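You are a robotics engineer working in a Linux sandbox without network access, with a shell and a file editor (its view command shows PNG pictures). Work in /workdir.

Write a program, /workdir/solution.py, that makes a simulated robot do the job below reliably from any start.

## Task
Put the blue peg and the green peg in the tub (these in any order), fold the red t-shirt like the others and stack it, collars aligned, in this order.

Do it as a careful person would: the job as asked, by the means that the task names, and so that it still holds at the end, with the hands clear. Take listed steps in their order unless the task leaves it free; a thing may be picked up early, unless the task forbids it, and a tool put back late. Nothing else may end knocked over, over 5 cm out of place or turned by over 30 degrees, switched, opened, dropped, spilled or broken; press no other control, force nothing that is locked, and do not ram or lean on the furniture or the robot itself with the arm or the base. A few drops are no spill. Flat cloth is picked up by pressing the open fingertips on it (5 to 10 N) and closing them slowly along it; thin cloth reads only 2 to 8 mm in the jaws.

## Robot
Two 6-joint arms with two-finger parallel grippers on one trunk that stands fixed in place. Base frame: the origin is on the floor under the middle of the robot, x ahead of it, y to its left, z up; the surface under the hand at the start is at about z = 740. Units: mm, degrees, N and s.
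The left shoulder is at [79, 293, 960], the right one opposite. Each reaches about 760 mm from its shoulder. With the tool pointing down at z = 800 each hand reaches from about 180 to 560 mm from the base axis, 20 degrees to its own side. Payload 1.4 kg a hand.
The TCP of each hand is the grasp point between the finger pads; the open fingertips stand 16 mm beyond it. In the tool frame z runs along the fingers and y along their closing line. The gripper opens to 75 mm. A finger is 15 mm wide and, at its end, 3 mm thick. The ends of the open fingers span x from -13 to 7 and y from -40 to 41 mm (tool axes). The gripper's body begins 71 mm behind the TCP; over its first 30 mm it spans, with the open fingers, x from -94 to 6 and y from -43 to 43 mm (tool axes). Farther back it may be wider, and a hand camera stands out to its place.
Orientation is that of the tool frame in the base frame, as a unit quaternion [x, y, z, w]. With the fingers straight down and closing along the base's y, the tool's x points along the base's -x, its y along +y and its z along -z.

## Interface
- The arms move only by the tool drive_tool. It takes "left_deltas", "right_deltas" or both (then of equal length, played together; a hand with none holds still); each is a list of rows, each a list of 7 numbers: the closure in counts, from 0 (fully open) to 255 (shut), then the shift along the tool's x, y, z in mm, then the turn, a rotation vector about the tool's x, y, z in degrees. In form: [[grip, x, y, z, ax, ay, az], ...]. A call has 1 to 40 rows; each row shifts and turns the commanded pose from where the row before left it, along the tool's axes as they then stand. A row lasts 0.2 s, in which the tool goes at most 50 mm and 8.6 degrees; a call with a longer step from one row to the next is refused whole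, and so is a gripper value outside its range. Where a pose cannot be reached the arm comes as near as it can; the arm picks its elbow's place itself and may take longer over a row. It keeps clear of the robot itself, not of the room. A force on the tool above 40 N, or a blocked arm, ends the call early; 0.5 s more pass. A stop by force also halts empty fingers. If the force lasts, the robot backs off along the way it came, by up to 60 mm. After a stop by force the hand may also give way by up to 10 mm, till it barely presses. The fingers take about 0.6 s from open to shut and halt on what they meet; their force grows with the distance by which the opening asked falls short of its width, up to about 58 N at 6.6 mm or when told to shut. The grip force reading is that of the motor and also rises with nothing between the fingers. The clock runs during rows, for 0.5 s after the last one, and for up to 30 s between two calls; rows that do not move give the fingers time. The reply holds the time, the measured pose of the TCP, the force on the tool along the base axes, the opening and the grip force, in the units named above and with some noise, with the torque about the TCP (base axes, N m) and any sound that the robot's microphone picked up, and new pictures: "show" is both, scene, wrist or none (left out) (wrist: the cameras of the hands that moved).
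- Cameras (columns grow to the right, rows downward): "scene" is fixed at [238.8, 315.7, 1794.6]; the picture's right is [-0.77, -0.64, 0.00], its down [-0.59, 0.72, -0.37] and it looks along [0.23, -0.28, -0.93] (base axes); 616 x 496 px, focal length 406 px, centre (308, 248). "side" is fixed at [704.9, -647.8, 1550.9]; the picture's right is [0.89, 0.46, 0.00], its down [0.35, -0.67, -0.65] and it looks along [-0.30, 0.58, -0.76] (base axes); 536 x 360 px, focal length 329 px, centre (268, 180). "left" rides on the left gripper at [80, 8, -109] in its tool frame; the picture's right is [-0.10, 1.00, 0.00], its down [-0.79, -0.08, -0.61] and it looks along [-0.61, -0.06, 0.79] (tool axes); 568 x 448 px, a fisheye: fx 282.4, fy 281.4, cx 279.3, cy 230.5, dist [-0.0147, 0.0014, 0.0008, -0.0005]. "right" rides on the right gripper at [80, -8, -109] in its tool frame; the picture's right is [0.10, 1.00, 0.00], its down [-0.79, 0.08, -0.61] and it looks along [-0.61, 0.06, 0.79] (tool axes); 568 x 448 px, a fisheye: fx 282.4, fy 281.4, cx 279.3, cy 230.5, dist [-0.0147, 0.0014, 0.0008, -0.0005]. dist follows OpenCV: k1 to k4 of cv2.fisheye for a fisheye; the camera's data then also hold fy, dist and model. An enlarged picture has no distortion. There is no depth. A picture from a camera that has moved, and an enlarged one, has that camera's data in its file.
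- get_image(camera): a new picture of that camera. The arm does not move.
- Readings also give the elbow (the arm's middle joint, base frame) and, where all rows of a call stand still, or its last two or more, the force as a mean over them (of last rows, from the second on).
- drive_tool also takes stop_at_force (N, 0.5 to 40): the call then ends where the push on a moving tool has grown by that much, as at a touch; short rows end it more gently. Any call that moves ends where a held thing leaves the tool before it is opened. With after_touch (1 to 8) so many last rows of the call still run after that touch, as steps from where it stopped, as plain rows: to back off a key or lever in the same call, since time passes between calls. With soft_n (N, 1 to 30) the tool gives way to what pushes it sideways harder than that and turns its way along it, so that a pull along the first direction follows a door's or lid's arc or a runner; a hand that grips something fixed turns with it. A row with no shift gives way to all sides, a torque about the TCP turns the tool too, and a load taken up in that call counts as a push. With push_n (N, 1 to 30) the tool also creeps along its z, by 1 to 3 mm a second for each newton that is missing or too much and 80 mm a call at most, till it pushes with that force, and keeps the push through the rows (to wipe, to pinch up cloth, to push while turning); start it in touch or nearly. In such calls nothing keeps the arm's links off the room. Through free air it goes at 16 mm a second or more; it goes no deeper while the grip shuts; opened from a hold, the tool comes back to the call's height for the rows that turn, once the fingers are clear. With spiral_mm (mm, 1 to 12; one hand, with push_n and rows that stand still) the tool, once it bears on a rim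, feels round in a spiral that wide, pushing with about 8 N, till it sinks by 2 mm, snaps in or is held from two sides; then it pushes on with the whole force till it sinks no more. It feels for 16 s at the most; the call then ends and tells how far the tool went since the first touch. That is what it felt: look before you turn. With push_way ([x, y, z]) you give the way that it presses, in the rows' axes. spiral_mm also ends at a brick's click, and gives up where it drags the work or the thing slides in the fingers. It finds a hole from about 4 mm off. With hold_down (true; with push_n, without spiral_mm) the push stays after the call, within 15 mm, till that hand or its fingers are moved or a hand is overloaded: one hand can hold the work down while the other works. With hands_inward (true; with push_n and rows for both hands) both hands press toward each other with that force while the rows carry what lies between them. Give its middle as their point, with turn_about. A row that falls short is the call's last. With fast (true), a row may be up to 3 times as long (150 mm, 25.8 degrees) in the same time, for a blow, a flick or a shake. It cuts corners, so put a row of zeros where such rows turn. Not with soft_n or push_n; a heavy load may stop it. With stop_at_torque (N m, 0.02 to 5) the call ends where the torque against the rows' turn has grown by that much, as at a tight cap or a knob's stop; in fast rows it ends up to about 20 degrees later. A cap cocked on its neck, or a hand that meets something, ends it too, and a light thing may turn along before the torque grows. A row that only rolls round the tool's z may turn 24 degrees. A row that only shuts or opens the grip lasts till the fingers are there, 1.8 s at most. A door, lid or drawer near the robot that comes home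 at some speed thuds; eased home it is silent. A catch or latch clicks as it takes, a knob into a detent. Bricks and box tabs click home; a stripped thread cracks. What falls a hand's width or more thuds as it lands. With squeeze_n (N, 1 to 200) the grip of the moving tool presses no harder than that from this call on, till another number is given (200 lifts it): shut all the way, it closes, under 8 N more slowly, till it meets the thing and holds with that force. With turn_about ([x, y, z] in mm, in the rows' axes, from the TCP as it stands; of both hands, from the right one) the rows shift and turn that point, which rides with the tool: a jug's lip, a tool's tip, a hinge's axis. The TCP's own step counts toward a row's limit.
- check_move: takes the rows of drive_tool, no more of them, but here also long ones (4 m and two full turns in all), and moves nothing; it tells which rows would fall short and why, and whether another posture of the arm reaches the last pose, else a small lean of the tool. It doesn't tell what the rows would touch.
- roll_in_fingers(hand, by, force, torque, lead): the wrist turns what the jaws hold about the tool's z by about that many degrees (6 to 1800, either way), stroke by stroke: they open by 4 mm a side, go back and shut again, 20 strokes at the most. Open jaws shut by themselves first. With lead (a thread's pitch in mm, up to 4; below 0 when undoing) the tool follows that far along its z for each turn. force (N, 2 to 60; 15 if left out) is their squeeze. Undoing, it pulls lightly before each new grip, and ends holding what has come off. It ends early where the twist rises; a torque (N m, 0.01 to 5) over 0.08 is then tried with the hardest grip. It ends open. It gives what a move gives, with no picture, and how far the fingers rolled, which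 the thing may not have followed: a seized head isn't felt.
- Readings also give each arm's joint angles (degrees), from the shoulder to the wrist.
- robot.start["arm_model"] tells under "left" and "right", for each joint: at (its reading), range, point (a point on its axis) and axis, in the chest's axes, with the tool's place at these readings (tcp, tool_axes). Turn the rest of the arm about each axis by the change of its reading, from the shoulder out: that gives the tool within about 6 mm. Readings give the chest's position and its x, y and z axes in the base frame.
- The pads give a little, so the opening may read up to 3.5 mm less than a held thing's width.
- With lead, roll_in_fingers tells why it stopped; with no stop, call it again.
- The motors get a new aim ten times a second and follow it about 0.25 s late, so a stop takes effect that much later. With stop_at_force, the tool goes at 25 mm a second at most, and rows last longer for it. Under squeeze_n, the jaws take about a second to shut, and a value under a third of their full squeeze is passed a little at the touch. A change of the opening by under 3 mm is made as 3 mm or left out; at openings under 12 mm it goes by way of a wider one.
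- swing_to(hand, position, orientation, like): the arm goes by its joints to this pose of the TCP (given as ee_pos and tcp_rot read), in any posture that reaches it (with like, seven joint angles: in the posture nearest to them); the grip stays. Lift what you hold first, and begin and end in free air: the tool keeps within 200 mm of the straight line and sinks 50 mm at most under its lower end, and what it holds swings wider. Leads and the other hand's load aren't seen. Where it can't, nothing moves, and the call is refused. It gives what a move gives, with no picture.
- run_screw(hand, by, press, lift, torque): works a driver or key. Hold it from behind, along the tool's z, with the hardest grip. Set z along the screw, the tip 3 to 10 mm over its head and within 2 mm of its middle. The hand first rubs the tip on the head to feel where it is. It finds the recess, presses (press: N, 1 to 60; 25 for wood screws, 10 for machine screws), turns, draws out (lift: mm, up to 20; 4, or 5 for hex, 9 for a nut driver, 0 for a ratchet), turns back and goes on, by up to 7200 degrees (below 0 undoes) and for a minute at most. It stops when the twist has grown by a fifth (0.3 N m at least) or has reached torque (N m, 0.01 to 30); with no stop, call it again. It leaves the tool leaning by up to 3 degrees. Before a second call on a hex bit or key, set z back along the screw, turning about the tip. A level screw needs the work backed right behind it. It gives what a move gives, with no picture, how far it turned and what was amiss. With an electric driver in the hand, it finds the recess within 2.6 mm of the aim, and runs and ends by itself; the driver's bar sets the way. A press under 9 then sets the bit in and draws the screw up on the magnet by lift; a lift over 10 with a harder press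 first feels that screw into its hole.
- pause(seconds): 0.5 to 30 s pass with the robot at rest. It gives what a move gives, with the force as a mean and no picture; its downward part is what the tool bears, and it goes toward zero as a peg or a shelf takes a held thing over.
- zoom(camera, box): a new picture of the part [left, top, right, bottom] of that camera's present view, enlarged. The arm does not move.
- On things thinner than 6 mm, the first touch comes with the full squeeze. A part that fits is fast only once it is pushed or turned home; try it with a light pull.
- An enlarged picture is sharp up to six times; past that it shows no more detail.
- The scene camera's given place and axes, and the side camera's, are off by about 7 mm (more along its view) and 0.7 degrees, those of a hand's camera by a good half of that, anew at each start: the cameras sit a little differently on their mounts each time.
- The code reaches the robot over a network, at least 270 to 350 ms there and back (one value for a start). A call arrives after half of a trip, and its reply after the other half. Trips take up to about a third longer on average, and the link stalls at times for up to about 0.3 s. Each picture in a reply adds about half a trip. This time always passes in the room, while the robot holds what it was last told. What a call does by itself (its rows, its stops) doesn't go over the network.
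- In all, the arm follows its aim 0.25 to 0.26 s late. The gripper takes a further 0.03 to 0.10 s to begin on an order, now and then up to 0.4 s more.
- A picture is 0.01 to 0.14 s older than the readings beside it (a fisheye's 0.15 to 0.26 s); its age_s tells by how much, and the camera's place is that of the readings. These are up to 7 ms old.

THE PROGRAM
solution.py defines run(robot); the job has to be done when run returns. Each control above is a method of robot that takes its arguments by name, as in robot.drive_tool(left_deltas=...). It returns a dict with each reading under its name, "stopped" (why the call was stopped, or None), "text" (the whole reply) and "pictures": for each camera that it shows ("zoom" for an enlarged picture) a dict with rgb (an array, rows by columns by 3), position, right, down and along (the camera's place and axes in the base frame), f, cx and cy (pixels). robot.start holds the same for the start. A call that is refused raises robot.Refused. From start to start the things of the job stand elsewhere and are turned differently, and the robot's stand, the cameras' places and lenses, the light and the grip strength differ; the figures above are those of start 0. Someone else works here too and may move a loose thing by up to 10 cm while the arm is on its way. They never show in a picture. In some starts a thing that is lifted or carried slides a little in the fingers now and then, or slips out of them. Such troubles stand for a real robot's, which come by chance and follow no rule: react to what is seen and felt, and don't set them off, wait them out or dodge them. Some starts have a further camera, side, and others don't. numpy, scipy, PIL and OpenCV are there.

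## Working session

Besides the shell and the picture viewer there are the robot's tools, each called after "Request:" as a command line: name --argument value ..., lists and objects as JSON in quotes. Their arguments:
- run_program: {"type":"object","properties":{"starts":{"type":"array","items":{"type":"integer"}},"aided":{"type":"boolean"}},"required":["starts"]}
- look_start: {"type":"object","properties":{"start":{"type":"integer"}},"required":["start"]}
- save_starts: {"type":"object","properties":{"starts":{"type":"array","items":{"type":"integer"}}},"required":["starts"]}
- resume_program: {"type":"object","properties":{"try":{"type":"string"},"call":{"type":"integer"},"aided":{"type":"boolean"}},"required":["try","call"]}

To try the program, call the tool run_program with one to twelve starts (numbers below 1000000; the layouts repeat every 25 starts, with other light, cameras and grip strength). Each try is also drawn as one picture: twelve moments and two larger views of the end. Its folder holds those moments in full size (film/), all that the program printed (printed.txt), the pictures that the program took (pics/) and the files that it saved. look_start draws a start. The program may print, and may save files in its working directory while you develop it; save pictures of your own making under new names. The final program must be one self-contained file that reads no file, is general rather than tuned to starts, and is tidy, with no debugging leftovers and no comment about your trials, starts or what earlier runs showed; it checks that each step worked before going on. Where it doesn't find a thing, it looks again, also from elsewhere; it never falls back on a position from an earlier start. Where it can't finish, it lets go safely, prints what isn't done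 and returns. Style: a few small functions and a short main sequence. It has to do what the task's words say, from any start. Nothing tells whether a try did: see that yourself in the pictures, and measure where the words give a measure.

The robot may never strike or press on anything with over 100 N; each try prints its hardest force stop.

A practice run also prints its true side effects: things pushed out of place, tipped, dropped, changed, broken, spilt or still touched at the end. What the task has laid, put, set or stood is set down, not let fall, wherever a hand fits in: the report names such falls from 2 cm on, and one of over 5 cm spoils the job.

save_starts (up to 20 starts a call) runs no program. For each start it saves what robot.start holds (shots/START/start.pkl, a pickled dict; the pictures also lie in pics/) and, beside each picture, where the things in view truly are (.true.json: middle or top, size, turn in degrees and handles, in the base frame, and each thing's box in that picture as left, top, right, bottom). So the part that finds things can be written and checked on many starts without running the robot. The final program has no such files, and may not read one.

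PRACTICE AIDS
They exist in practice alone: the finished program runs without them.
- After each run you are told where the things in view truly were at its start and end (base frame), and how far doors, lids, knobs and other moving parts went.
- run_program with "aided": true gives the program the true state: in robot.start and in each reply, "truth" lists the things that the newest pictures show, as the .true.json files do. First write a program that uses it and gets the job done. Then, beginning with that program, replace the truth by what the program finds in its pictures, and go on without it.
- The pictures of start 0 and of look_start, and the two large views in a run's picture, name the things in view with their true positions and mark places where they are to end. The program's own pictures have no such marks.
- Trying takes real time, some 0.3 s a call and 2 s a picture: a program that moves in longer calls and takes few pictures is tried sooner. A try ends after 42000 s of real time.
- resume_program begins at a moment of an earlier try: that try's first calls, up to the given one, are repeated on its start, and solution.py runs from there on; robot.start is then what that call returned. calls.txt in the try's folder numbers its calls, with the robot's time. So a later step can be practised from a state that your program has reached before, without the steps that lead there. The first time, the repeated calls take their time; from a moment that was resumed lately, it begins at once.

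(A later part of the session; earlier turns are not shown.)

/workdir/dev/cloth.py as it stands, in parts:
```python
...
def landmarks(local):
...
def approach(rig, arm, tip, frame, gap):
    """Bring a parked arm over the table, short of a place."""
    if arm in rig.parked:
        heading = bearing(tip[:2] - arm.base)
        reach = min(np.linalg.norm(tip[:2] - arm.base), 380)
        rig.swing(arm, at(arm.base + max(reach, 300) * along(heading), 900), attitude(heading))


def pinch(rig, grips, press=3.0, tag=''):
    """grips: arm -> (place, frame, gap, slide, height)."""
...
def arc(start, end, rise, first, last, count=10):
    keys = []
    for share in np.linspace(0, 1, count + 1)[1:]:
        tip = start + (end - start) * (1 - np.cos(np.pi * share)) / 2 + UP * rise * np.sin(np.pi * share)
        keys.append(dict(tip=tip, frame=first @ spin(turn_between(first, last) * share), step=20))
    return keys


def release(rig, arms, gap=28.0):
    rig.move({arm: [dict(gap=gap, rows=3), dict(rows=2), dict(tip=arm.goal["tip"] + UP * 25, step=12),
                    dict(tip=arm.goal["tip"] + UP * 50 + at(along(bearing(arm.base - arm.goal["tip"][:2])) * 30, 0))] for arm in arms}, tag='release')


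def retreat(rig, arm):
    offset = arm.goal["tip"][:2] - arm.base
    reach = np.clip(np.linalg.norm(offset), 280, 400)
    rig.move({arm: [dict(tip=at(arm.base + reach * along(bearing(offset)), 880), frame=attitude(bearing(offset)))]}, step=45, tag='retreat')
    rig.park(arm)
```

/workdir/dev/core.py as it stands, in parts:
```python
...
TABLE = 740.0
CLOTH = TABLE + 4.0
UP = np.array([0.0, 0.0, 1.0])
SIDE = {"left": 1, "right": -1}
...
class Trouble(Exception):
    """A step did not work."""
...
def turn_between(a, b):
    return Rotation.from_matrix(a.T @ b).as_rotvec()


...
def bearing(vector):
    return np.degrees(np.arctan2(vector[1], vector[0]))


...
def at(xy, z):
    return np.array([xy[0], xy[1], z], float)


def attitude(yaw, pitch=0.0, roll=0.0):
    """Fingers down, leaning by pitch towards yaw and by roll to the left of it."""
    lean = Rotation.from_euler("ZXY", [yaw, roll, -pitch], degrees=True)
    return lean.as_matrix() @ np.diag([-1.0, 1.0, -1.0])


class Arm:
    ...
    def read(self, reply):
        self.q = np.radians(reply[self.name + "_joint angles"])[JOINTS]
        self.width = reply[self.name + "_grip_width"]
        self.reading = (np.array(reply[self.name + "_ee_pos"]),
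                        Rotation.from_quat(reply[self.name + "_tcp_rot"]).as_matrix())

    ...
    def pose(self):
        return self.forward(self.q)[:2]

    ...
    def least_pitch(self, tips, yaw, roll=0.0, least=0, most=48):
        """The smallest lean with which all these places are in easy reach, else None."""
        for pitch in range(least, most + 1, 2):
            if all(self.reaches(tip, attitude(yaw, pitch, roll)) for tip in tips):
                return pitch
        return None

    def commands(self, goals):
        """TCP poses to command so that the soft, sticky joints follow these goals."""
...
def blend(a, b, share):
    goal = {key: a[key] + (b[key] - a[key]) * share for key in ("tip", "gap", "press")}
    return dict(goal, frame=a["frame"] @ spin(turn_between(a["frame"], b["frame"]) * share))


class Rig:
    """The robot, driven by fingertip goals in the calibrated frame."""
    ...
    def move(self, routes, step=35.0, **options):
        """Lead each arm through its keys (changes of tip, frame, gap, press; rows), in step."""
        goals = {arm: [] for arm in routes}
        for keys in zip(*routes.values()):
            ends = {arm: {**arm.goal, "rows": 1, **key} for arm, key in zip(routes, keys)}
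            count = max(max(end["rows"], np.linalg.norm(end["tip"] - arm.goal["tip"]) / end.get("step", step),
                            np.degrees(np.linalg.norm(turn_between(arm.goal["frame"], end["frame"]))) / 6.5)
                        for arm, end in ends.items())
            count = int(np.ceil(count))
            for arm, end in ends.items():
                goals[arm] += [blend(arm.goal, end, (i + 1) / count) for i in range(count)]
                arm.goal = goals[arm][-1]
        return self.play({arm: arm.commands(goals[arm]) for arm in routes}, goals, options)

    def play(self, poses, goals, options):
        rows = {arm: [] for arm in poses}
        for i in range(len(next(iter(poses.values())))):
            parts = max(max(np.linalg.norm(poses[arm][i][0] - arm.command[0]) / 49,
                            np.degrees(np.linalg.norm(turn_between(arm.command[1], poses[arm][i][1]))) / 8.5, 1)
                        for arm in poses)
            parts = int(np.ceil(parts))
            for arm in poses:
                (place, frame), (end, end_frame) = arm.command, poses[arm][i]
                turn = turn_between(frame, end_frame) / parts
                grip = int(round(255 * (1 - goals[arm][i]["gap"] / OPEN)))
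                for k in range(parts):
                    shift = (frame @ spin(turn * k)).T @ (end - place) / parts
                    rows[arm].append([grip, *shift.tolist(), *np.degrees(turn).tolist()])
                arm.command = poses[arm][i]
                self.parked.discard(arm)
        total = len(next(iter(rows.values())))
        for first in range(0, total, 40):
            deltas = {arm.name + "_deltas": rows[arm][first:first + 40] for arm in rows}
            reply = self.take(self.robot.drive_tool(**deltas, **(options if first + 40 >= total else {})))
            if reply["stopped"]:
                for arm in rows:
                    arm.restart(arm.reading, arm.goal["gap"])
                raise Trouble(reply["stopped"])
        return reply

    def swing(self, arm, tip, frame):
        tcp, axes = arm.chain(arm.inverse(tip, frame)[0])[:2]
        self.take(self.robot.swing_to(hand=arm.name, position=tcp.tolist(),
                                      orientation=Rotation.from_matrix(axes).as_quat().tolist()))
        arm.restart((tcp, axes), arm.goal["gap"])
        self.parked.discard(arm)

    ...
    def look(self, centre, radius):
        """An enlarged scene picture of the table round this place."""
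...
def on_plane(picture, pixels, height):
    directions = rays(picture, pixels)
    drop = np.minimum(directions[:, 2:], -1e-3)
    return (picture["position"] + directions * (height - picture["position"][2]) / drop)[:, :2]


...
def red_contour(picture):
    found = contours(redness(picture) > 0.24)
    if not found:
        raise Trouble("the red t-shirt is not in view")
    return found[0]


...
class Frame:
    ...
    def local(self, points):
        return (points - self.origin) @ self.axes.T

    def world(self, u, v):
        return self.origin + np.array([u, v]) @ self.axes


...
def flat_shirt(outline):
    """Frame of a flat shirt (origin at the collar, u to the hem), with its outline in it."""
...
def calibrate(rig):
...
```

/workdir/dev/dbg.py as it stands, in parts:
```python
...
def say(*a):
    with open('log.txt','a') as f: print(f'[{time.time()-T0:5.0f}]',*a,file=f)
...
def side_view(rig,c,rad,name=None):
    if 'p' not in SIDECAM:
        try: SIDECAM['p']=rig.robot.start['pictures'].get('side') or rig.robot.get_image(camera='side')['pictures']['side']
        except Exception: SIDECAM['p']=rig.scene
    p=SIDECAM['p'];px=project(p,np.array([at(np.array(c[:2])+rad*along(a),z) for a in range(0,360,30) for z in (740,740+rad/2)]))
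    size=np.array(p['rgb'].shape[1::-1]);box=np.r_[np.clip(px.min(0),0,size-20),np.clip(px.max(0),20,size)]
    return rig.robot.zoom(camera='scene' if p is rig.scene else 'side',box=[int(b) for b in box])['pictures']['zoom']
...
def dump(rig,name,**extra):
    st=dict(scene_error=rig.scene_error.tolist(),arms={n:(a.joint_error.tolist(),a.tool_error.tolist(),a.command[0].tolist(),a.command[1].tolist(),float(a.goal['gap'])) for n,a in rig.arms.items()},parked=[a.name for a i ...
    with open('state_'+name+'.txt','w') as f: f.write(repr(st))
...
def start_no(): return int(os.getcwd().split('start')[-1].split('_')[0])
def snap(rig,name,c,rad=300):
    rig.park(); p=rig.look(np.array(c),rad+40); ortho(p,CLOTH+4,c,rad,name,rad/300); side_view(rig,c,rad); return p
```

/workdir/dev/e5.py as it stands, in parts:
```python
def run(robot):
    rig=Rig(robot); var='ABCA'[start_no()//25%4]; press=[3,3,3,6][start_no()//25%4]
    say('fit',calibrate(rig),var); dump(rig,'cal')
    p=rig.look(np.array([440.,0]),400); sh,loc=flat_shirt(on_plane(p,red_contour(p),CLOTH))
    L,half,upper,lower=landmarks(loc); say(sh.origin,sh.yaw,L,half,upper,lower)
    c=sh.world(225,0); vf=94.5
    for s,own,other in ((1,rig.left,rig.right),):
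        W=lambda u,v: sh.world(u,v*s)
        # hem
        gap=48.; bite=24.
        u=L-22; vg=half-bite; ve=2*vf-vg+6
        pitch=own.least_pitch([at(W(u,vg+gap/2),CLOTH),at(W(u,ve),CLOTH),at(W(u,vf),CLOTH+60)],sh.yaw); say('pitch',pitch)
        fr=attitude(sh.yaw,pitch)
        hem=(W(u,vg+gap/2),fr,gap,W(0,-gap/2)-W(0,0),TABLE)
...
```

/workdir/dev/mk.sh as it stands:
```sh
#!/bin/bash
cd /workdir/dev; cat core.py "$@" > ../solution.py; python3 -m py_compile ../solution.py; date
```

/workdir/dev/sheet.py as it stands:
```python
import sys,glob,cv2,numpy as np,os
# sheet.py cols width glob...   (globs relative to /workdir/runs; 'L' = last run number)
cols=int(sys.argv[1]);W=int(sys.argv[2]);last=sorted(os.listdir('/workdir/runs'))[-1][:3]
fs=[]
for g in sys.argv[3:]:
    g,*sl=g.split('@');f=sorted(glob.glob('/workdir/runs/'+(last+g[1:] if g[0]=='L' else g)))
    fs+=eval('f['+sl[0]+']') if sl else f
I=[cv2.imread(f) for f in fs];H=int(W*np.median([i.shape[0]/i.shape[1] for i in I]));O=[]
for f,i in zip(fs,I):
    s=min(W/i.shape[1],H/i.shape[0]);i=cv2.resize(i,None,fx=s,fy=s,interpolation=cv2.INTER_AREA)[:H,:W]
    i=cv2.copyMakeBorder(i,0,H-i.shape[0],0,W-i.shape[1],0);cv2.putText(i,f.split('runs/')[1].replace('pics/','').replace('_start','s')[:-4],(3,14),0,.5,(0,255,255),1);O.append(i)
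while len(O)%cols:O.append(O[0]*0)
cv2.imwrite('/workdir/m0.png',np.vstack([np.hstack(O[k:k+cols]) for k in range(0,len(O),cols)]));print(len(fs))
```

```bash
cd /workdir; python3 dev/sheet.py 3 560 '003_start0/pics/01[78]_left.png' '003_start0/pics/021_left.png' '003_start0/pics/02[25]_zoom.png' '003_start0/pics/030_zoom.png'; cat shots/0/pics/*scene.true.json | head -c 2500
```

```text
6
{"time_s": 0.0, "things": [{"name": "blue peg", "centre": [430.0, 394.0, 747.0], "size": [82.0, 23.0, 15.0], "yaw": -41.0, "tilt": 0, "foot_top_z": [740.0, 755.0], "box": [223, 371, 234, 408]}, {"name": "peg tub", "top": [601.0, -387.0, 744.0], "size": [114.0, 84.0], "yaw": -83.0}, {"name": "green peg", "centre": [560.0, 404.0, 747.0], "size": [82.0, 23.0, 15.0], "yaw": -52.0, "tilt": 0, "foot_top_z": [740.0, 755.0], "box": [180, 340, 193, 375]}, {"name": "red t-shirt", "centre": [444.0, 15.0, 742.0], "corners": [[677.0, 179.0, 742.0], [332.0, 269.0, 743.0], [326.0, -236.0, 743.0], [674.0, -154.0, 742.0]], "top_z": 748.0, "own_corners": [[677.0, 179.0, 742.0], [674.0, -154.0, 742.0], [326.0, -236.0, 743.0], [332.0, 269.0, 743.0]], "lies_open": 1.0, "neck": [241.0, 17.0, 742.0], "box": [218, 186, 409, 375]}, {"name": "folded yellow t-shirt", "centre": [339.0, -402.0, 771.0], "size": [189.0, 229.0, 21.0], "yaw": -86.0, "tilt": 0, "foot_top_z": [761.0, 782.0], "box": [412, 166, 485, 228]}, {"name": "folded blue t-shirt", "centre": [352.0, -407.0, 750.0], "size": [189.0, 229.0, 21.0], "yaw": -89.0, "tilt": 0, "foot_top_z": [738.0, 762.0], "box": [422, 208, 454, 227]}, {"name": "tub", "centre": [601.0, -387.0, 765.0], "size": [130.0, 100.0, 50.0], "yaw": -83.0, "tilt": 0, "foot_top_z": [740.0, 790.0], "box": [343, 120, 388, 167]}]}
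```

View /workdir/m0.png

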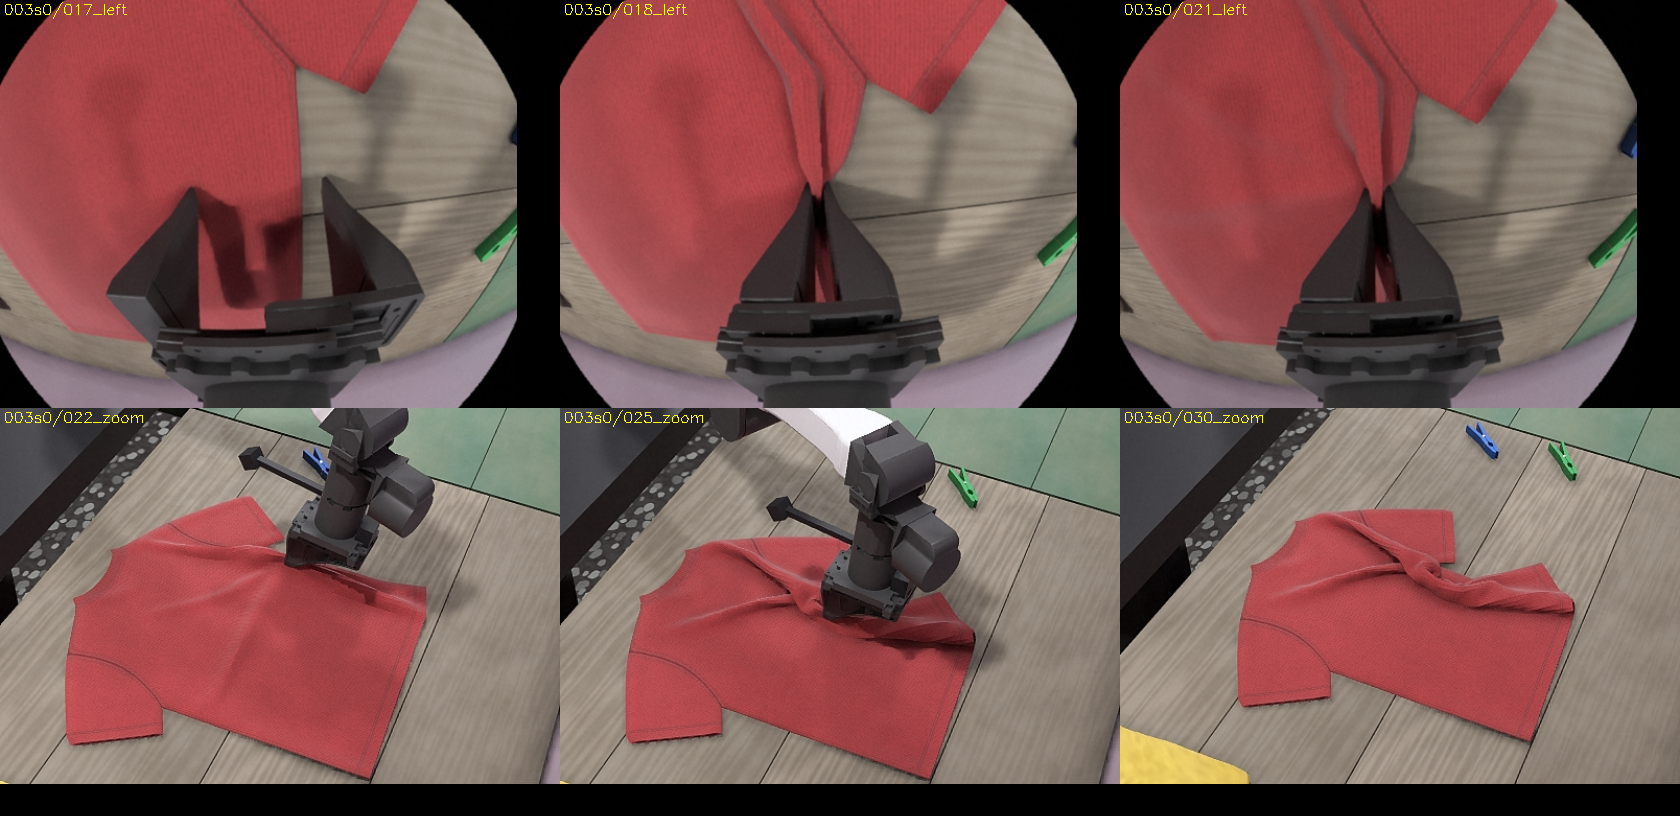

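```bash
cd /workdir/dev; python3 - <<'E'
s=open('core.py').read()
s=s.replace('''                raise Trouble(reply["stopped"])
        return reply
''','''                raise Trouble(reply["stopped"])
            if "out of reach" in reply["text"]:
                for arm in rows:
                    self.swing(arm, *arm.pose())
                raise Trouble("a hand fell short of its way")
        return reply
''')
s=s.replace('''        goals = {arm: [] for arm in routes}
        for keys in zip(*routes.values()):
            ends = {arm: {**arm.goal, "rows": 1, **key} for arm, key in zip(routes, keys)}
            count = max(max(end["rows"], np.linalg.norm(end["tip"] - arm.goal["tip"]) / end.get("step", step),
                            np.degrees(np.linalg.norm(turn_between(arm.goal["frame"], end["frame"]))) / 6.5)
                        for arm, end in ends.items())
            count = int(np.ceil(count))
            for arm, end in ends.items():
                goals[arm] += [blend(arm.goal, end, (i + 1) / count) for i in range(count)]
                arm.goal = goals[arm][-1]
        return self.play({arm: arm.commands(goals[arm]) for arm in routes}, goals, options)
''','''        goals, last = {arm: [] for arm in routes}, {arm: arm.goal for arm in routes}
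        for keys in zip(*routes.values()):
            ends = {arm: {**last[arm], "rows": 1, **key} for arm, key in zip(routes, keys)}
            count = max(max(end["rows"], np.linalg.norm(end["tip"] - last[arm]["tip"]) / end.get("step", step),
                            np.degrees(np.linalg.norm(turn_between(last[arm]["frame"], end["frame"]))) / 6.5)
                        for arm, end in ends.items())
            count = int(np.ceil(count))
            for arm, end in ends.items():
                goals[arm] += [blend(last[arm], end, (i + 1) / count) for i in range(count)]
                last[arm] = goals[arm][-1]
        poses = {arm: arm.commands(goals[arm]) for arm in routes}
        for arm in routes:
            arm.goal = last[arm]
        return self.play(poses, goals, options)
''')
open('core.py','w').write(s)
d=open('dbg.py').read()
d+='''
def run(robot):
    import traceback
    try: experiment(robot)
    except Exception: say('FAILED',traceback.format_exc()[-600:])
'''
open('dbg.py','w').write(d)
E
cat > e6.py <<'E'

def edge_pinch(rig,arm,edge,n,frame,gap,bite,press,extra=4):
    for k in range(3):
        c=edge+n*(gap/2-bite)
        approach(rig,arm,at(c,0),frame,gap)
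        pinch(rig,{arm:(c,frame,gap,-n*(gap/2+extra),TABLE+1)},press)
        if arm.width>1.2: return edge-n*bite
        say('MISSED'); rig.move({arm:[dict(tip=arm.goal['tip']+UP*30)]}); bite+=8; gap=min(75,gap+8); press+=3
    raise Trouble('no pinch')

def experiment(robot):
    rig=Rig(robot); V=start_no()//25%6
    order,gap,bite,press,roll=[('sh',60,40,3,0),('hs',60,40,3,0),('sh',60,40,7,0),('hs',72,50,2,0),('Hsh',60,40,4,0),('sh',50,30,4,8)][V]
    say('fit',calibrate(rig),V); dump(rig,'cal')
    p=rig.look(np.array([440.,0]),400); sh,loc=flat_shirt(on_plane(p,red_contour(p),CLOTH))
    L,half,upper,lower=landmarks(loc); say(sh.origin,sh.yaw,L,half,upper,lower)
    c=sh.world(225,0); vf=94.5; N=[0]
    def shot():
        p=snap(rig,'o%d'%N[0],c); dump(rig,'o%d'%N[0]); N[0]+=1; return sh.local(on_plane(p,red_contour(p),CLOTH))
    if order[0]=='H':
        G={};K={}
        for arm in rig.arms.values():
            s=SIDE[arm.name]; yaw=sh.yaw-90*s; xy=sh.world(L-bite+gap/2,s*125)
            pt=arm.least_pitch([at(xy,CLOTH)],sh.yaw); say('pitch',pt)
            fr=attitude(sh.yaw,pt); G[arm]=(sh.world(L-20,s*(half-bite+gap/2)),fr,gap,sh.world(0,-s*gap/2)-sh.origin,TABLE+1)
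            pt=arm.least_pitch([at(G[arm][0],CLOTH)],sh.yaw); G[arm]=(G[arm][0],attitude(sh.yaw,pt))+G[arm][2:]
            approach(rig,arm,at(xy,0),fr,gap)
        pinch(rig,G,press)
        for arm in G:
            s=SIDE[arm.name]; K[arm]=arc(arm.goal['tip'],at(sh.world(45,s*(half-bite)),CLOTH+12),150,G[arm][1],attitude(sh.yaw,0),12)
        rig.move(K,tag='half',show='wrist'); side_view(rig,c,300); release(rig,list(G))
        for arm in G: retreat(rig,arm)
        loc=shot(); order=order[1:]
    for s,own in ((1,rig.left),(-1,rig.right)):
        W=lambda u,v: sh.world(u,v*s); D=lambda d: W(*d)-W(0,0)
        mid=(upper+lower)/2; e=(lower-upper)/np.linalg.norm(lower-upper); n=np.array([-e[1],e[0]]); n*=np.sign(n[1]); a=bearing(n)
        for part in order:
            lo=loc*[1,s]; shift=np.median(lo[(lo[:,0]>60)&(lo[:,0]<100)&(lo[:,1]<0),1]) ; 
            if part=='h':
                k=lo[(lo@[1,1.]).argmax()]; say('corner',k); Lh=lo[:,0].max()
                pitch=own.least_pitch([at(W(k[0]-22,k[1]),CLOTH),at(W(Lh-18,40),CLOTH),at(W(Lh-20,vf),CLOTH+50)],sh.yaw,-s*roll); say('pitch',pitch)
                f0=attitude(sh.yaw,pitch,-s*roll); f1=attitude(sh.yaw,pitch)
                edge_pinch(rig,own,W(k[0]-22,k[1]),D([0,1]),f0,gap,bite,press); vg=half-bite
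                K=arc(own.goal['tip'],at(W(Lh-18,2*vf-vg-12),CLOTH+10),0.85*(vg-vf)+12,f0,f1)
            else:
                f0=attitude(sh.yaw+s*(a-90),0,-s*roll); f1=attitude(sh.yaw-s*(a-90),0); g=mid-bite*n
                k=lo[lo[:,1].argmax()]; say('tip',k)
                edge_pinch(rig,own,W(*(mid+(k-upper)*[0,1])),D(n),f0,gap,bite,press)
                K=arc(own.goal['tip'],at(W(g[0],2*vf-g[1]),CLOTH+12),0.85*(g[1]-vf),f0,f1)
            rig.move({own:K},tag='fold',show='wrist'); side_view(rig,c,300)
            release(rig,[own]); retreat(rig,own)
            loc=shot()
E
./mk.sh dbg.py cloth.py e6.py
```

```text
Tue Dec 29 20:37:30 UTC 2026
```

Request:
run_program --starts '[2,27,52,77,102,127]'

```text
start 2: the program ran to its end; ended at 148 s after 64 calls; force stops 0; side effects: none; picture: runs/007_start2/film.png
truly, at the start (base frame, mm): blue peg middle [598.0, 302.0, 747.0], turned 85.0 degrees; peg tub top [533.0, -441.0, 744.0], turned -75.0 degrees; green peg middle [237.0, 354.0, 747.0], turned -130.0 degrees; red t-shirt middle [393.0, -10.0, 742.0], its own corners (two of the hem, then the upper outer ends) [[602.0, 184.0, 742.0], [643.0, -146.0, 742.0], [310.0, -274.0, 743.0], [248.0, 226.0, 743.0]], the middle of its top edge [192.0, -35.0, 742.0], 100% lying open; folded yellow t-shirt middle [298.0, -392.0, 771.0], turned -87.0 degrees; folded blue t-shirt middle [310.0, -398.0, 750.0], turned -89.0 degrees; black key stem middle [320.0, 795.0, 764.0], turned -90.0 degrees; brass contact rail middle [385.0, 777.0, 755.0], turned -90.0 degrees; black key stem middle [320.0, 830.0, 764.0], turned -90.0 degrees; black key stem middle [320.0, 865.0, 764.0], turned -90.0 degrees; tub middle [533.0, -441.0, 765.0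], turned -75.0 degrees
truly, at the end (base frame, mm): blue peg middle [598.0, 302.0, 747.0], turned 85.0 degrees; peg tub top [533.0, -441.0, 744.0], turned -75.0 degrees; green peg middle [237.0, 354.0, 747.0], turned -130.0 degrees; red t-shirt middle [407.0, -18.0, 748.0], its own corners (two of the hem, then the upper outer ends) [[618.0, 94.0, 756.0], [635.0, -42.0, 758.0], [295.0, -51.0, 772.0], [298.0, -66.0, 757.0]], the middle of its top edge [207.0, -53.0, 742.0], 55% lying open; white test lead middle [262.0, -664.0, 743.0]; red test lead middle [262.0, -766.0, 743.0]; folded yellow t-shirt middle [298.0, -392.0, 771.0], turned -87.0 degrees; white test plug middle [380.0, -640.0, 746.0], turned -90.0 degrees; folded blue t-shirt middle [310.0, -398.0, 750.0], turned -89.0 degrees; white test plug middle [380.0, -688.0, 746.0], turned -90.0 degrees; black key stem middle [320.0, 795.0, 764.0], turned -90.0 degrees; red test plug middle [380.0, -742.0, 746.0], turned -90.0 degrees; black key stem middle [320.0, 830.0, 764.0], turned -90.0 degrees; red test plug middle [380.0, -790.0, 746.0], turned -90.0 degrees; brass contact rail middle [385.0, 777.0, 755.0], turned -90.0 degrees; black key stem middle [320.0, 865.0, 764.0], turned -90.0 degrees

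start 27: the program ran to its end; ended at 145 s after 64 calls; force stops 0; side effects: none; picture: runs/007_start27/film.png
truly, at the start (base frame, mm): blue peg middle [598.0, 302.0, 747.0], turned 85.0 degrees; peg tub top [533.0, -441.0, 744.0], turned -75.0 degrees; green peg middle [237.0, 354.0, 747.0], turned -130.0 degrees; red t-shirt middle [393.0, -10.0, 742.0], its own corners (two of the hem, then the upper outer ends) [[602.0, 184.0, 742.0], [643.0, -146.0, 742.0], [310.0, -274.0, 743.0], [248.0, 226.0, 743.0]], the middle of its top edge [192.0, -35.0, 742.0], 100% lying open; folded yellow t-shirt middle [298.0, -392.0, 771.0], turned -87.0 degrees; black key stem middle [320.0, 795.0, 764.0], turned -90.0 degrees; folded blue t-shirt middle [310.0, -398.0, 750.0], turned -89.0 degrees; brass contact rail middle [385.0, 777.0, 755.0], turned -90.0 degrees; black key stem middle [320.0, 830.0, 764.0], turned -90.0 degrees; black key stem middle [320.0, 865.0, 764.0], turned -90.0 degrees
truly, at the end (base frame, mm): blue peg middle [598.0, 302.0, 747.0], turned 85.0 degrees; peg tub top [533.0, -441.0, 744.0], turned -75.0 degrees; green peg middle [237.0, 354.0, 747.0], turned -130.0 degrees; red t-shirt middle [412.0, -6.0, 749.0], its own corners (two of the hem, then the upper outer ends) [[623.0, 104.0, 755.0], [645.0, -44.0, 765.0], [295.0, -21.0, 771.0], [306.0, -35.0, 749.0]], the middle of its top edge [213.0, -39.0, 742.0], 54% lying open; white test lead middle [262.0, -664.0, 743.0]; red test lead middle [262.0, -766.0, 743.0]; folded yellow t-shirt middle [298.0, -392.0, 771.0], turned -87.0 degrees; white test plug middle [380.0, -640.0, 746.0], turned -90.0 degrees; folded blue t-shirt middle [310.0, -398.0, 750.0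], turned -89.0 degrees; white test plug middle [380.0, -688.0, 746.0], turned -90.0 degrees; black key stem middle [320.0, 795.0, 764.0], turned -90.0 degrees; red test plug middle [380.0, -742.0, 746.0], turned -90.0 degrees; black key stem middle [320.0, 830.0, 764.0], turned -90.0 degrees; red test plug middle [380.0, -790.0, 746.0], turned -90.0 degrees; brass contact rail middle [385.0, 777.0, 755.0], turned -90.0 degrees; black key stem middle [320.0, 865.0, 764.0], turned -90.0 degrees

start 52: the program ran to its end; ended at 157 s after 68 calls; force stops 0; side effects: none; picture: runs/007_start52/film.png
truly, at the start (base frame, mm): blue peg middle [598.0, 302.0, 747.0], turned 85.0 degrees; peg tub top [533.0, -441.0, 744.0], turned -75.0 degrees; green peg middle [237.0, 354.0, 747.0], turned -130.0 degrees; red t-shirt middle [393.0, -10.0, 742.0], its own corners (two of the hem, then the upper outer ends) [[602.0, 184.0, 742.0], [643.0, -146.0, 742.0], [310.0, -274.0, 743.0], [248.0, 226.0, 743.0]], the middle of its top edge [192.0, -35.0, 742.0], 100% lying open; black key stem middle [320.0, 795.0, 764.0], turned -90.0 degrees; brass contact rail middle [385.0, 777.0, 755.0], turned -90.0 degrees; black key stem middle [320.0, 830.0, 764.0], turned -90.0 degrees; folded yellow t-shirt middle [298.0, -392.0, 771.0], turned -87.0 degrees; black key stem middle [320.0, 865.0, 764.0], turned -90.0 degrees; folded blue t-shirt middle [310.0, -398.0, 750.0], turned -89.0 degrees; black key stem middle [320.0, 900.0, 764.0], turned -90.0 degrees
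truly, at the end (base frame, mm): blue peg middle [598.0, 302.0, 747.0], turned 85.0 degrees; peg tub top [533.0, -441.0, 744.0], turned -75.0 degrees; green peg middle [237.0, 354.0, 747.0], turned -130.0 degrees; red t-shirt middle [414.0, -11.0, 747.0], its own corners (two of the hem, then the upper outer ends) [[614.0, 108.0, 770.0], [646.0, -29.0, 758.0], [296.0, 22.0, 760.0], [328.0, -87.0, 745.0]], the middle of its top edge [213.0, -42.0, 742.0], 55% lying open; white test lead middle [262.0, -664.0, 743.0]; red test lead middle [262.0, -766.0, 743.0]; folded yellow t-shirt middle [298.0, -392.0, 771.0], turned -87.0 degrees; white test plug middle [380.0, -640.0, 746.0], turned -90.0 degrees; folded blue t-shirt middle [310.0, -398.0, 750.0], turned -89.0 degrees; white test plug middle [380.0, -688.0, 746.0], turned -90.0 degrees; black key stem middle [320.0, 795.0, 764.0], turned -90.0 degrees; red test plug middle [380.0, -742.0, 746.0], turned -90.0 degrees; black key stem middle [320.0, 830.0, 764.0], turned -90.0 degrees; red test plug middle [380.0, -790.0, 746.0], turned -90.0 degrees; brass contact rail middle [385.0, 777.0, 755.0], turned -90.0 degrees; black key stem middle [320.0, 865.0, 764.0], turned -90.0 degrees

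start 77: the program ran to its end; ended at 153 s after 64 calls; force stops 0; side effects: none; picture: runs/007_start77/film.png
truly, at the start (base frame, mm): blue peg middle [598.0, 302.0, 747.0], turned 85.0 degrees; peg tub top [533.0, -441.0, 744.0], turned -75.0 degrees; green peg middle [237.0, 354.0, 747.0], turned -130.0 degrees; red t-shirt middle [393.0, -10.0, 742.0], its own corners (two of the hem, then the upper outer ends) [[602.0, 184.0, 742.0], [643.0, -146.0, 742.0], [310.0, -274.0, 743.0], [248.0, 226.0, 743.0]], the middle of its top edge [192.0, -35.0, 742.0], 100% lying open; black key stem middle [320.0, 795.0, 764.0], turned -90.0 degrees; brass contact rail middle [385.0, 777.0, 755.0], turned -90.0 degrees; folded yellow t-shirt middle [298.0, -392.0, 771.0], turned -87.0 degrees; black key stem middle [320.0, 830.0, 764.0], turned -90.0 degrees; folded blue t-shirt middle [310.0, -398.0, 750.0], turned -89.0 degrees; black key stem middle [320.0, 865.0, 764.0], turned -90.0 degrees
truly, at the end (base frame, mm): blue peg middle [598.0, 302.0, 747.0], turned 85.0 degrees; peg tub top [533.0, -441.0, 744.0], turned -75.0 degrees; green peg middle [237.0, 354.0, 747.0], turned -130.0 degrees; red t-shirt middle [409.0, -6.0, 748.0], its own corners (two of the hem, then the upper outer ends) [[618.0, 139.0, 757.0], [646.0, -73.0, 753.0], [284.0, -38.0, 772.0], [307.0, -59.0, 748.0]], the middle of its top edge [210.0, -38.0, 742.0], 58% lying open; white test lead middle [262.0, -664.0, 743.0]; red test lead middle [262.0, -766.0, 743.0]; folded yellow t-shirt middle [298.0, -392.0, 771.0], turned -87.0 degrees; white test plug middle [380.0, -640.0, 746.0], turned -90.0 degrees; folded blue t-shirt middle [310.0, -398.0, 750.0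], turned -89.0 degrees; white test plug middle [380.0, -688.0, 746.0], turned -90.0 degrees; black key stem middle [320.0, 795.0, 764.0], turned -90.0 degrees; red test plug middle [380.0, -742.0, 746.0], turned -90.0 degrees; black key stem middle [320.0, 830.0, 764.0], turned -90.0 degrees; red test plug middle [380.0, -790.0, 746.0], turned -90.0 degrees; brass contact rail middle [385.0, 777.0, 755.0], turned -90.0 degrees; black key stem middle [320.0, 865.0, 764.0], turned -90.0 degrees

start 102: the program ran to its end; ended at 55 s after 24 calls; force stops 0; side effects: red tee is still touched; picture: runs/007_start102/film.png
truly, at the start (base frame, mm): blue peg middle [598.0, 302.0, 747.0], turned 85.0 degrees; peg tub top [533.0, -441.0, 744.0], turned -75.0 degrees; green peg middle [237.0, 354.0, 747.0], turned -130.0 degrees; red t-shirt middle [393.0, -10.0, 742.0], its own corners (two of the hem, then the upper outer ends) [[602.0, 184.0, 742.0], [643.0, -146.0, 742.0], [310.0, -274.0, 743.0], [248.0, 226.0, 743.0]], the middle of its top edge [192.0, -35.0, 742.0], 100% lying open; folded yellow t-shirt middle [298.0, -392.0, 771.0], turned -87.0 degrees; folded blue t-shirt middle [310.0, -398.0, 750.0], turned -89.0 degrees; black key stem middle [320.0, 795.0, 764.0], turned -90.0 degrees; brass contact rail middle [385.0, 777.0, 755.0], turned -90.0 degrees; black key stem middle [320.0, 830.0, 764.0], turned -90.0 degrees; tub middle [533.0, -441.0, 765.0], turned -75.0 degrees
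truly, at the end (base frame, mm): blue peg middle [598.0, 302.0, 747.0], turned 85.0 degrees; peg tub top [533.0, -441.0, 744.0], turned -75.0 degrees; green peg middle [237.0, 354.0, 747.0], turned -130.0 degrees; red t-shirt middle [393.0, -10.0, 742.0], its own corners (two of the hem, then the upper outer ends) [[603.0, 184.0, 742.0], [643.0, -146.0, 743.0], [310.0, -274.0, 743.0], [248.0, 226.0, 743.0]], the middle of its top edge [192.0, -35.0, 742.0], 100% lying open; tub middle [533.0, -441.0, 765.0], turned -75.0 degrees; folded blue t-shirt middle [310.0, -398.0, 750.0], turned -89.0 degrees; folded yellow t-shirt middle [298.0, -392.0, 771.0], turned -87.0 degrees

start 127: the program ran to its end; ended at 100 s after 44 calls; force stops 0; side effects: none; picture: runs/007_start127/film.png
truly, at the start (base frame, mm): blue peg middle [598.0, 302.0, 747.0], turned 85.0 degrees; peg tub top [533.0, -441.0, 744.0], turned -75.0 degrees; green peg middle [237.0, 354.0, 747.0], turned -130.0 degrees; red t-shirt middle [393.0, -10.0, 742.0], its own corners (two of the hem, then the upper outer ends) [[602.0, 184.0, 742.0], [643.0, -146.0, 742.0], [310.0, -274.0, 743.0], [248.0, 226.0, 743.0]], the middle of its top edge [192.0, -35.0, 742.0], 100% lying open; folded yellow t-shirt middle [298.0, -392.0, 771.0], turned -87.0 degrees; folded blue t-shirt middle [310.0, -398.0, 750.0], turned -89.0 degrees; black key stem middle [320.0, 795.0, 764.0], turned -90.0 degrees; brass contact rail middle [385.0, 777.0, 755.0], turned -90.0 degrees; black key stem middle [320.0, 830.0, 764.0], turned -90.0 degrees; tub middle [533.0, -441.0, 765.0], turned -75.0 degrees; black key stem middle [320.0, 865.0, 764.0], turned -90.0 degrees
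truly, at the end (base frame, mm): blue peg middle [598.0, 302.0, 747.0], turned 85.0 degrees; peg tub top [533.0, -441.0, 744.0], turned -75.0 degrees; green peg middle [237.0, 354.0, 747.0], turned -130.0 degrees; red t-shirt middle [396.0, -37.0, 744.0], its own corners (two of the hem, then the upper outer ends) [[556.0, 168.0, 742.0], [643.0, -144.0, 742.0], [310.0, -274.0, 742.0], [302.0, -73.0, 759.0]], the middle of its top edge [192.0, -34.0, 742.0], 83% lying open; white test lead middle [262.0, -664.0, 743.0]; red test lead middle [262.0, -766.0, 743.0]; folded yellow t-shirt middle [298.0, -392.0, 771.0], turned -87.0 degrees; white test plug middle [380.0, -640.0, 746.0], turned -90.0 degrees; folded blue t-shirt middle [310.0, -398.0, 750.0], turned -89.0 degrees; white test plug middle [380.0, -688.0, 746.0], turned -90.0 degrees; red test plug middle [380.0, -742.0, 746.0], turned -90.0 degrees; red test plug middle [380.0, -790.0, 746.0], turned -90.0 degrees; brown test plug middle [381.0, -844.0, 746.0], turned -90.0 degrees
```

```bash
cd /workdir; python3 dev/sheet.py 4 400 'L_start2/o?.png' 'L_start27/o?.png' 'L_start52/o?.png' 'L_start77/o?.png'; for s in 2 27 52 77; do echo $s $(grep -E 'shut|MISS' runs/007_start$s/log.txt | sed 's/.*off/off/;s/rot.*F/F/'); done; tail -n 5 runs/007_start102/log.txt | cut -c1-250; tail -n 3 runs/007_start127/log.txt | cut -c1-250
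```

```text
16
2 off [ 5. 12.6 4.8] F [ 0.1 3.3 13.1] w 3.5 off [4.1 7.4 4.6] F [-7.8 3.5 1.8] w 2.0 off [ 12.7 -11.5 8.5] F [ 4.2 -1.5 5.5] w 3.4 off [ 7.3 -8.9 8.5] F [-6.6 -3.4 2.6] w 2.0
27 off [-2.8 8.2 -1.9] F [-5.7 3.4 2.3] w 4.4 off [ 2.5 4.7 -0.2] F [2.5 0.7 0.2] w 3.7 off [ -4.8 -10.9 -4.1] F [-6.4 -2.7 1.6] w 4.1 off [-0.5 -5.5 -1.7] F [ 3.8 -0.1 -2.6] w 3.7
52 off [ 4.4 11.6 2.7] F [ 0.8 3.7 11.5] w 4.6 off [ 0.8 11.3 1.3] F [-6. 3. 0.9] w 0.0 [ 510] MISSED off [-0.8 13.2 0.6] F [-4.1 2.1 4.3] w 3.5 off [10.1 -6.8 1.2] F [ 4.6 -1. -0.2] w 3.5 off [ 2. -13.1 1.5] F [-6.9 -3.8 1.7] w 5.1
77 off [-2.4 7.3 -1.5] F [-6.4 2.6 1.2] w 2.9 off [ 2.4 5.9 -1. ] F [0.3 1.4 2.7] w 3.4 off [ 1.5 -8.8 3.8] F [-6.7 -3.8 2.1] w 3.4 off [ 9.1 -5.9 4.3] F [ 4.8 -0.2 3.4] w 5.2
                  ~~~~~~~~~~~~^^^^^^^^^^^^
  File "solution.py", line 135, in commands
    raise Trouble(f"the {self.name} hand cannot reach {goal['tip'].round()}")
<run_path>.Trouble: the left hand cannot reach [590. 150. 743.]

    raise Trouble('no pinch')
<run_path>.Trouble: no pinch
```

View /workdir/m0.png

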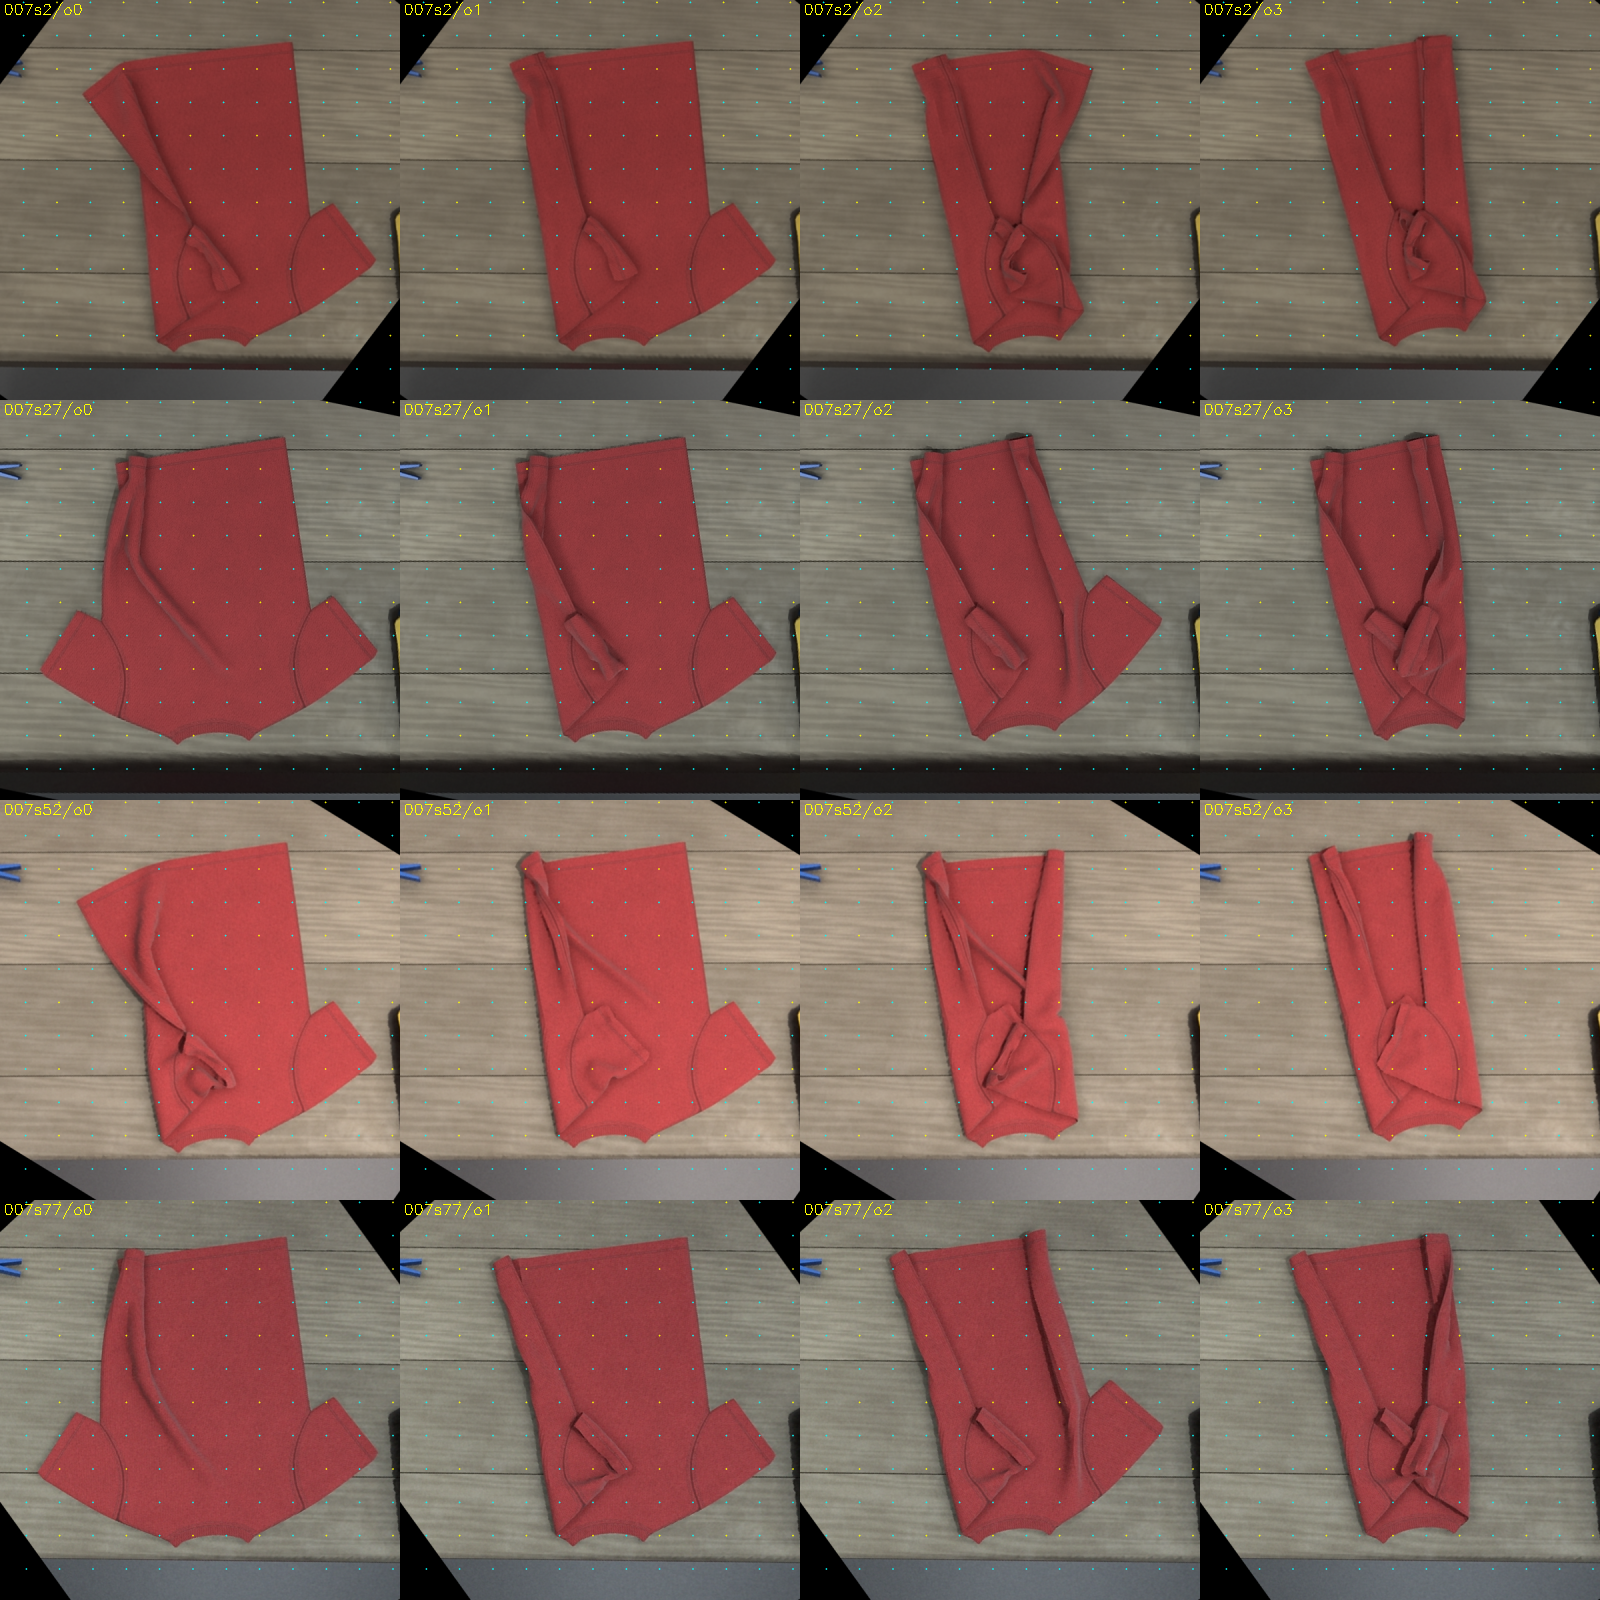

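```bash
cd /workdir; cut -c1-130 runs/007_start2/log.txt | sed -n '13,30p;$p'; for s in 27 52 77 127; do tail -n 3 runs/007_start$s/log.txt | cut -c1-20 | head -1; done; ls runs/007_start2/pics | grep png | tr '\n' ' '; python3 dev/sheet.py 4 420 'L_start2/pics/*left.png@7:13' 'L_start2/pics/*zoom.png@-2:'  'L_start52/pics/*left.png@7:10' 'L_start52/pics/*zoom.png@-1:'
```

```text
[  101] fit 0.6718493145959941 0
[  104] [179.4 -39.9] 6.400000000000003 449.1186651601006 165.2387803832228 [112.  259.1] [201.  203.3]
[  104] tip [112.6 258.8]
[  113]   50.9 hover l goal [304.9 198.  761. ] off [-9.3  3.1 -1.1] rot [ 0.6  2.  -0.1] F [0.3 0.4 1.6] w 60.1 
[  134]   52.8 press l goal [304.9 198.  741. ] off [-0.6  0.2  4.8] rot [0.3 0.1 0.1] F [-1.3 -0.4 12.6] w 60.1 
[  222]   56.1 shut l goal [290.1 167.3 741. ] off [ 5.  12.6  4.8] rot [-2.7 -0.  -0. ] F [ 0.1  3.3 13.1] w 3.5 
[  330]   61.2 fold l goal [314.7 -33.1 756. ] off [2.  1.4 1.4] rot [0.2 0.3 0.7] F [ 1.6 -0.5  3.3] w 3.4 
[  407]   65.1 release l goal [296.5  -9.2 806. ] off [-0.7  1.9 -0.4] rot [-0.5  0.1 -0.7] F [ 3.5 -3.4 -1.2] w 28.3 
[  415]   69.0 retreat l goal [296.5  -9.2 880. ] off [-0.5  1.1 -1.1] rot [-0.   0.3 -1.4] F [-3.4  5.5 -1.6] w 28.3 
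[  423] corner [408.7 151.6]
[  424] pitch 30
[  435]   77.5 hover l goal [547.9 143.9 761. ] off [-6.   4.4 -3.5] rot [-0.5  1.7  0. ] F [ 0.8 -0.4  1.1] w 60.1 
[  470]   79.3 press l goal [547.9 143.9 744.5] off [2.  1.1 2.1] rot [ 0.2 -0.3 -0.5] F [0.6 1.  6.1] w 60.1 
[  555]   82.6 shut l goal [551.7 110.1 744.5] off [4.1 7.4 4.6] rot [-1.2 -0.4 -0.5] F [-7.8  3.5  1.8] w 2.0 
[  618]   85.7 fold l goal [600.9  59.5 754. ] off [-0.8  2.4  1.4] rot [ 0.2  0.5 -0.3] F [-10.2   5.7   1.7] w 2.0 
[  770]   94.2 release l goal [573.5  71.7 804. ] off [-0.4  3.4 -6.1] rot [-0.2  0.6 -0.3] F [ 8.8 -4.4 -1.2] w 27.9 
[  776]   96.7 retreat l goal [425.5 137.5 880. ] off [ 0.2 -3.2 -1.8] rot [-0.3 -0.2 -0.5] F [ 6.1 -3.8  0.6] w 27.9 
[  783] tip [106.7 250.6]
[ 1376]  144.1 retreat r goal [ 423.1 -132.3  880. ] off [-0.3  3.5 -3.3] rot [-0.1  0.4 -0.1] F [6.1 3.8 0.2] w 28.3 
[ 1175]  133.9 fold 
[ 1368]  143.0 fold 
[ 1274]  137.2 fold 
    raise Trouble('n
000_left.png 000_right.png 000_scene.png 000_side.png 003_zoom.png 006_left.png 007_left.png 008_left.png 010_left.png 011_left.png 013_left.png 017_right.png 018_right.png 020_right.png 021_right.png 023_right.png 024_right.png 027_zoom.png 031_left.png 032_left.png 034_left.png 036_zoom.png 041_zoom.png 042_zoom.png 046_left.png 047_left.png 049_left.png 050_zoom.png 055_zoom.png 057_zoom.png 060_right.png 062_right.png 063_right.png 065_zoom.png 070_zoom.png 071_zoom.png 075_right.png 076_right.png 077_right.png 079_zoom.png 084_zoom.png 085_zoom.png 12
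```

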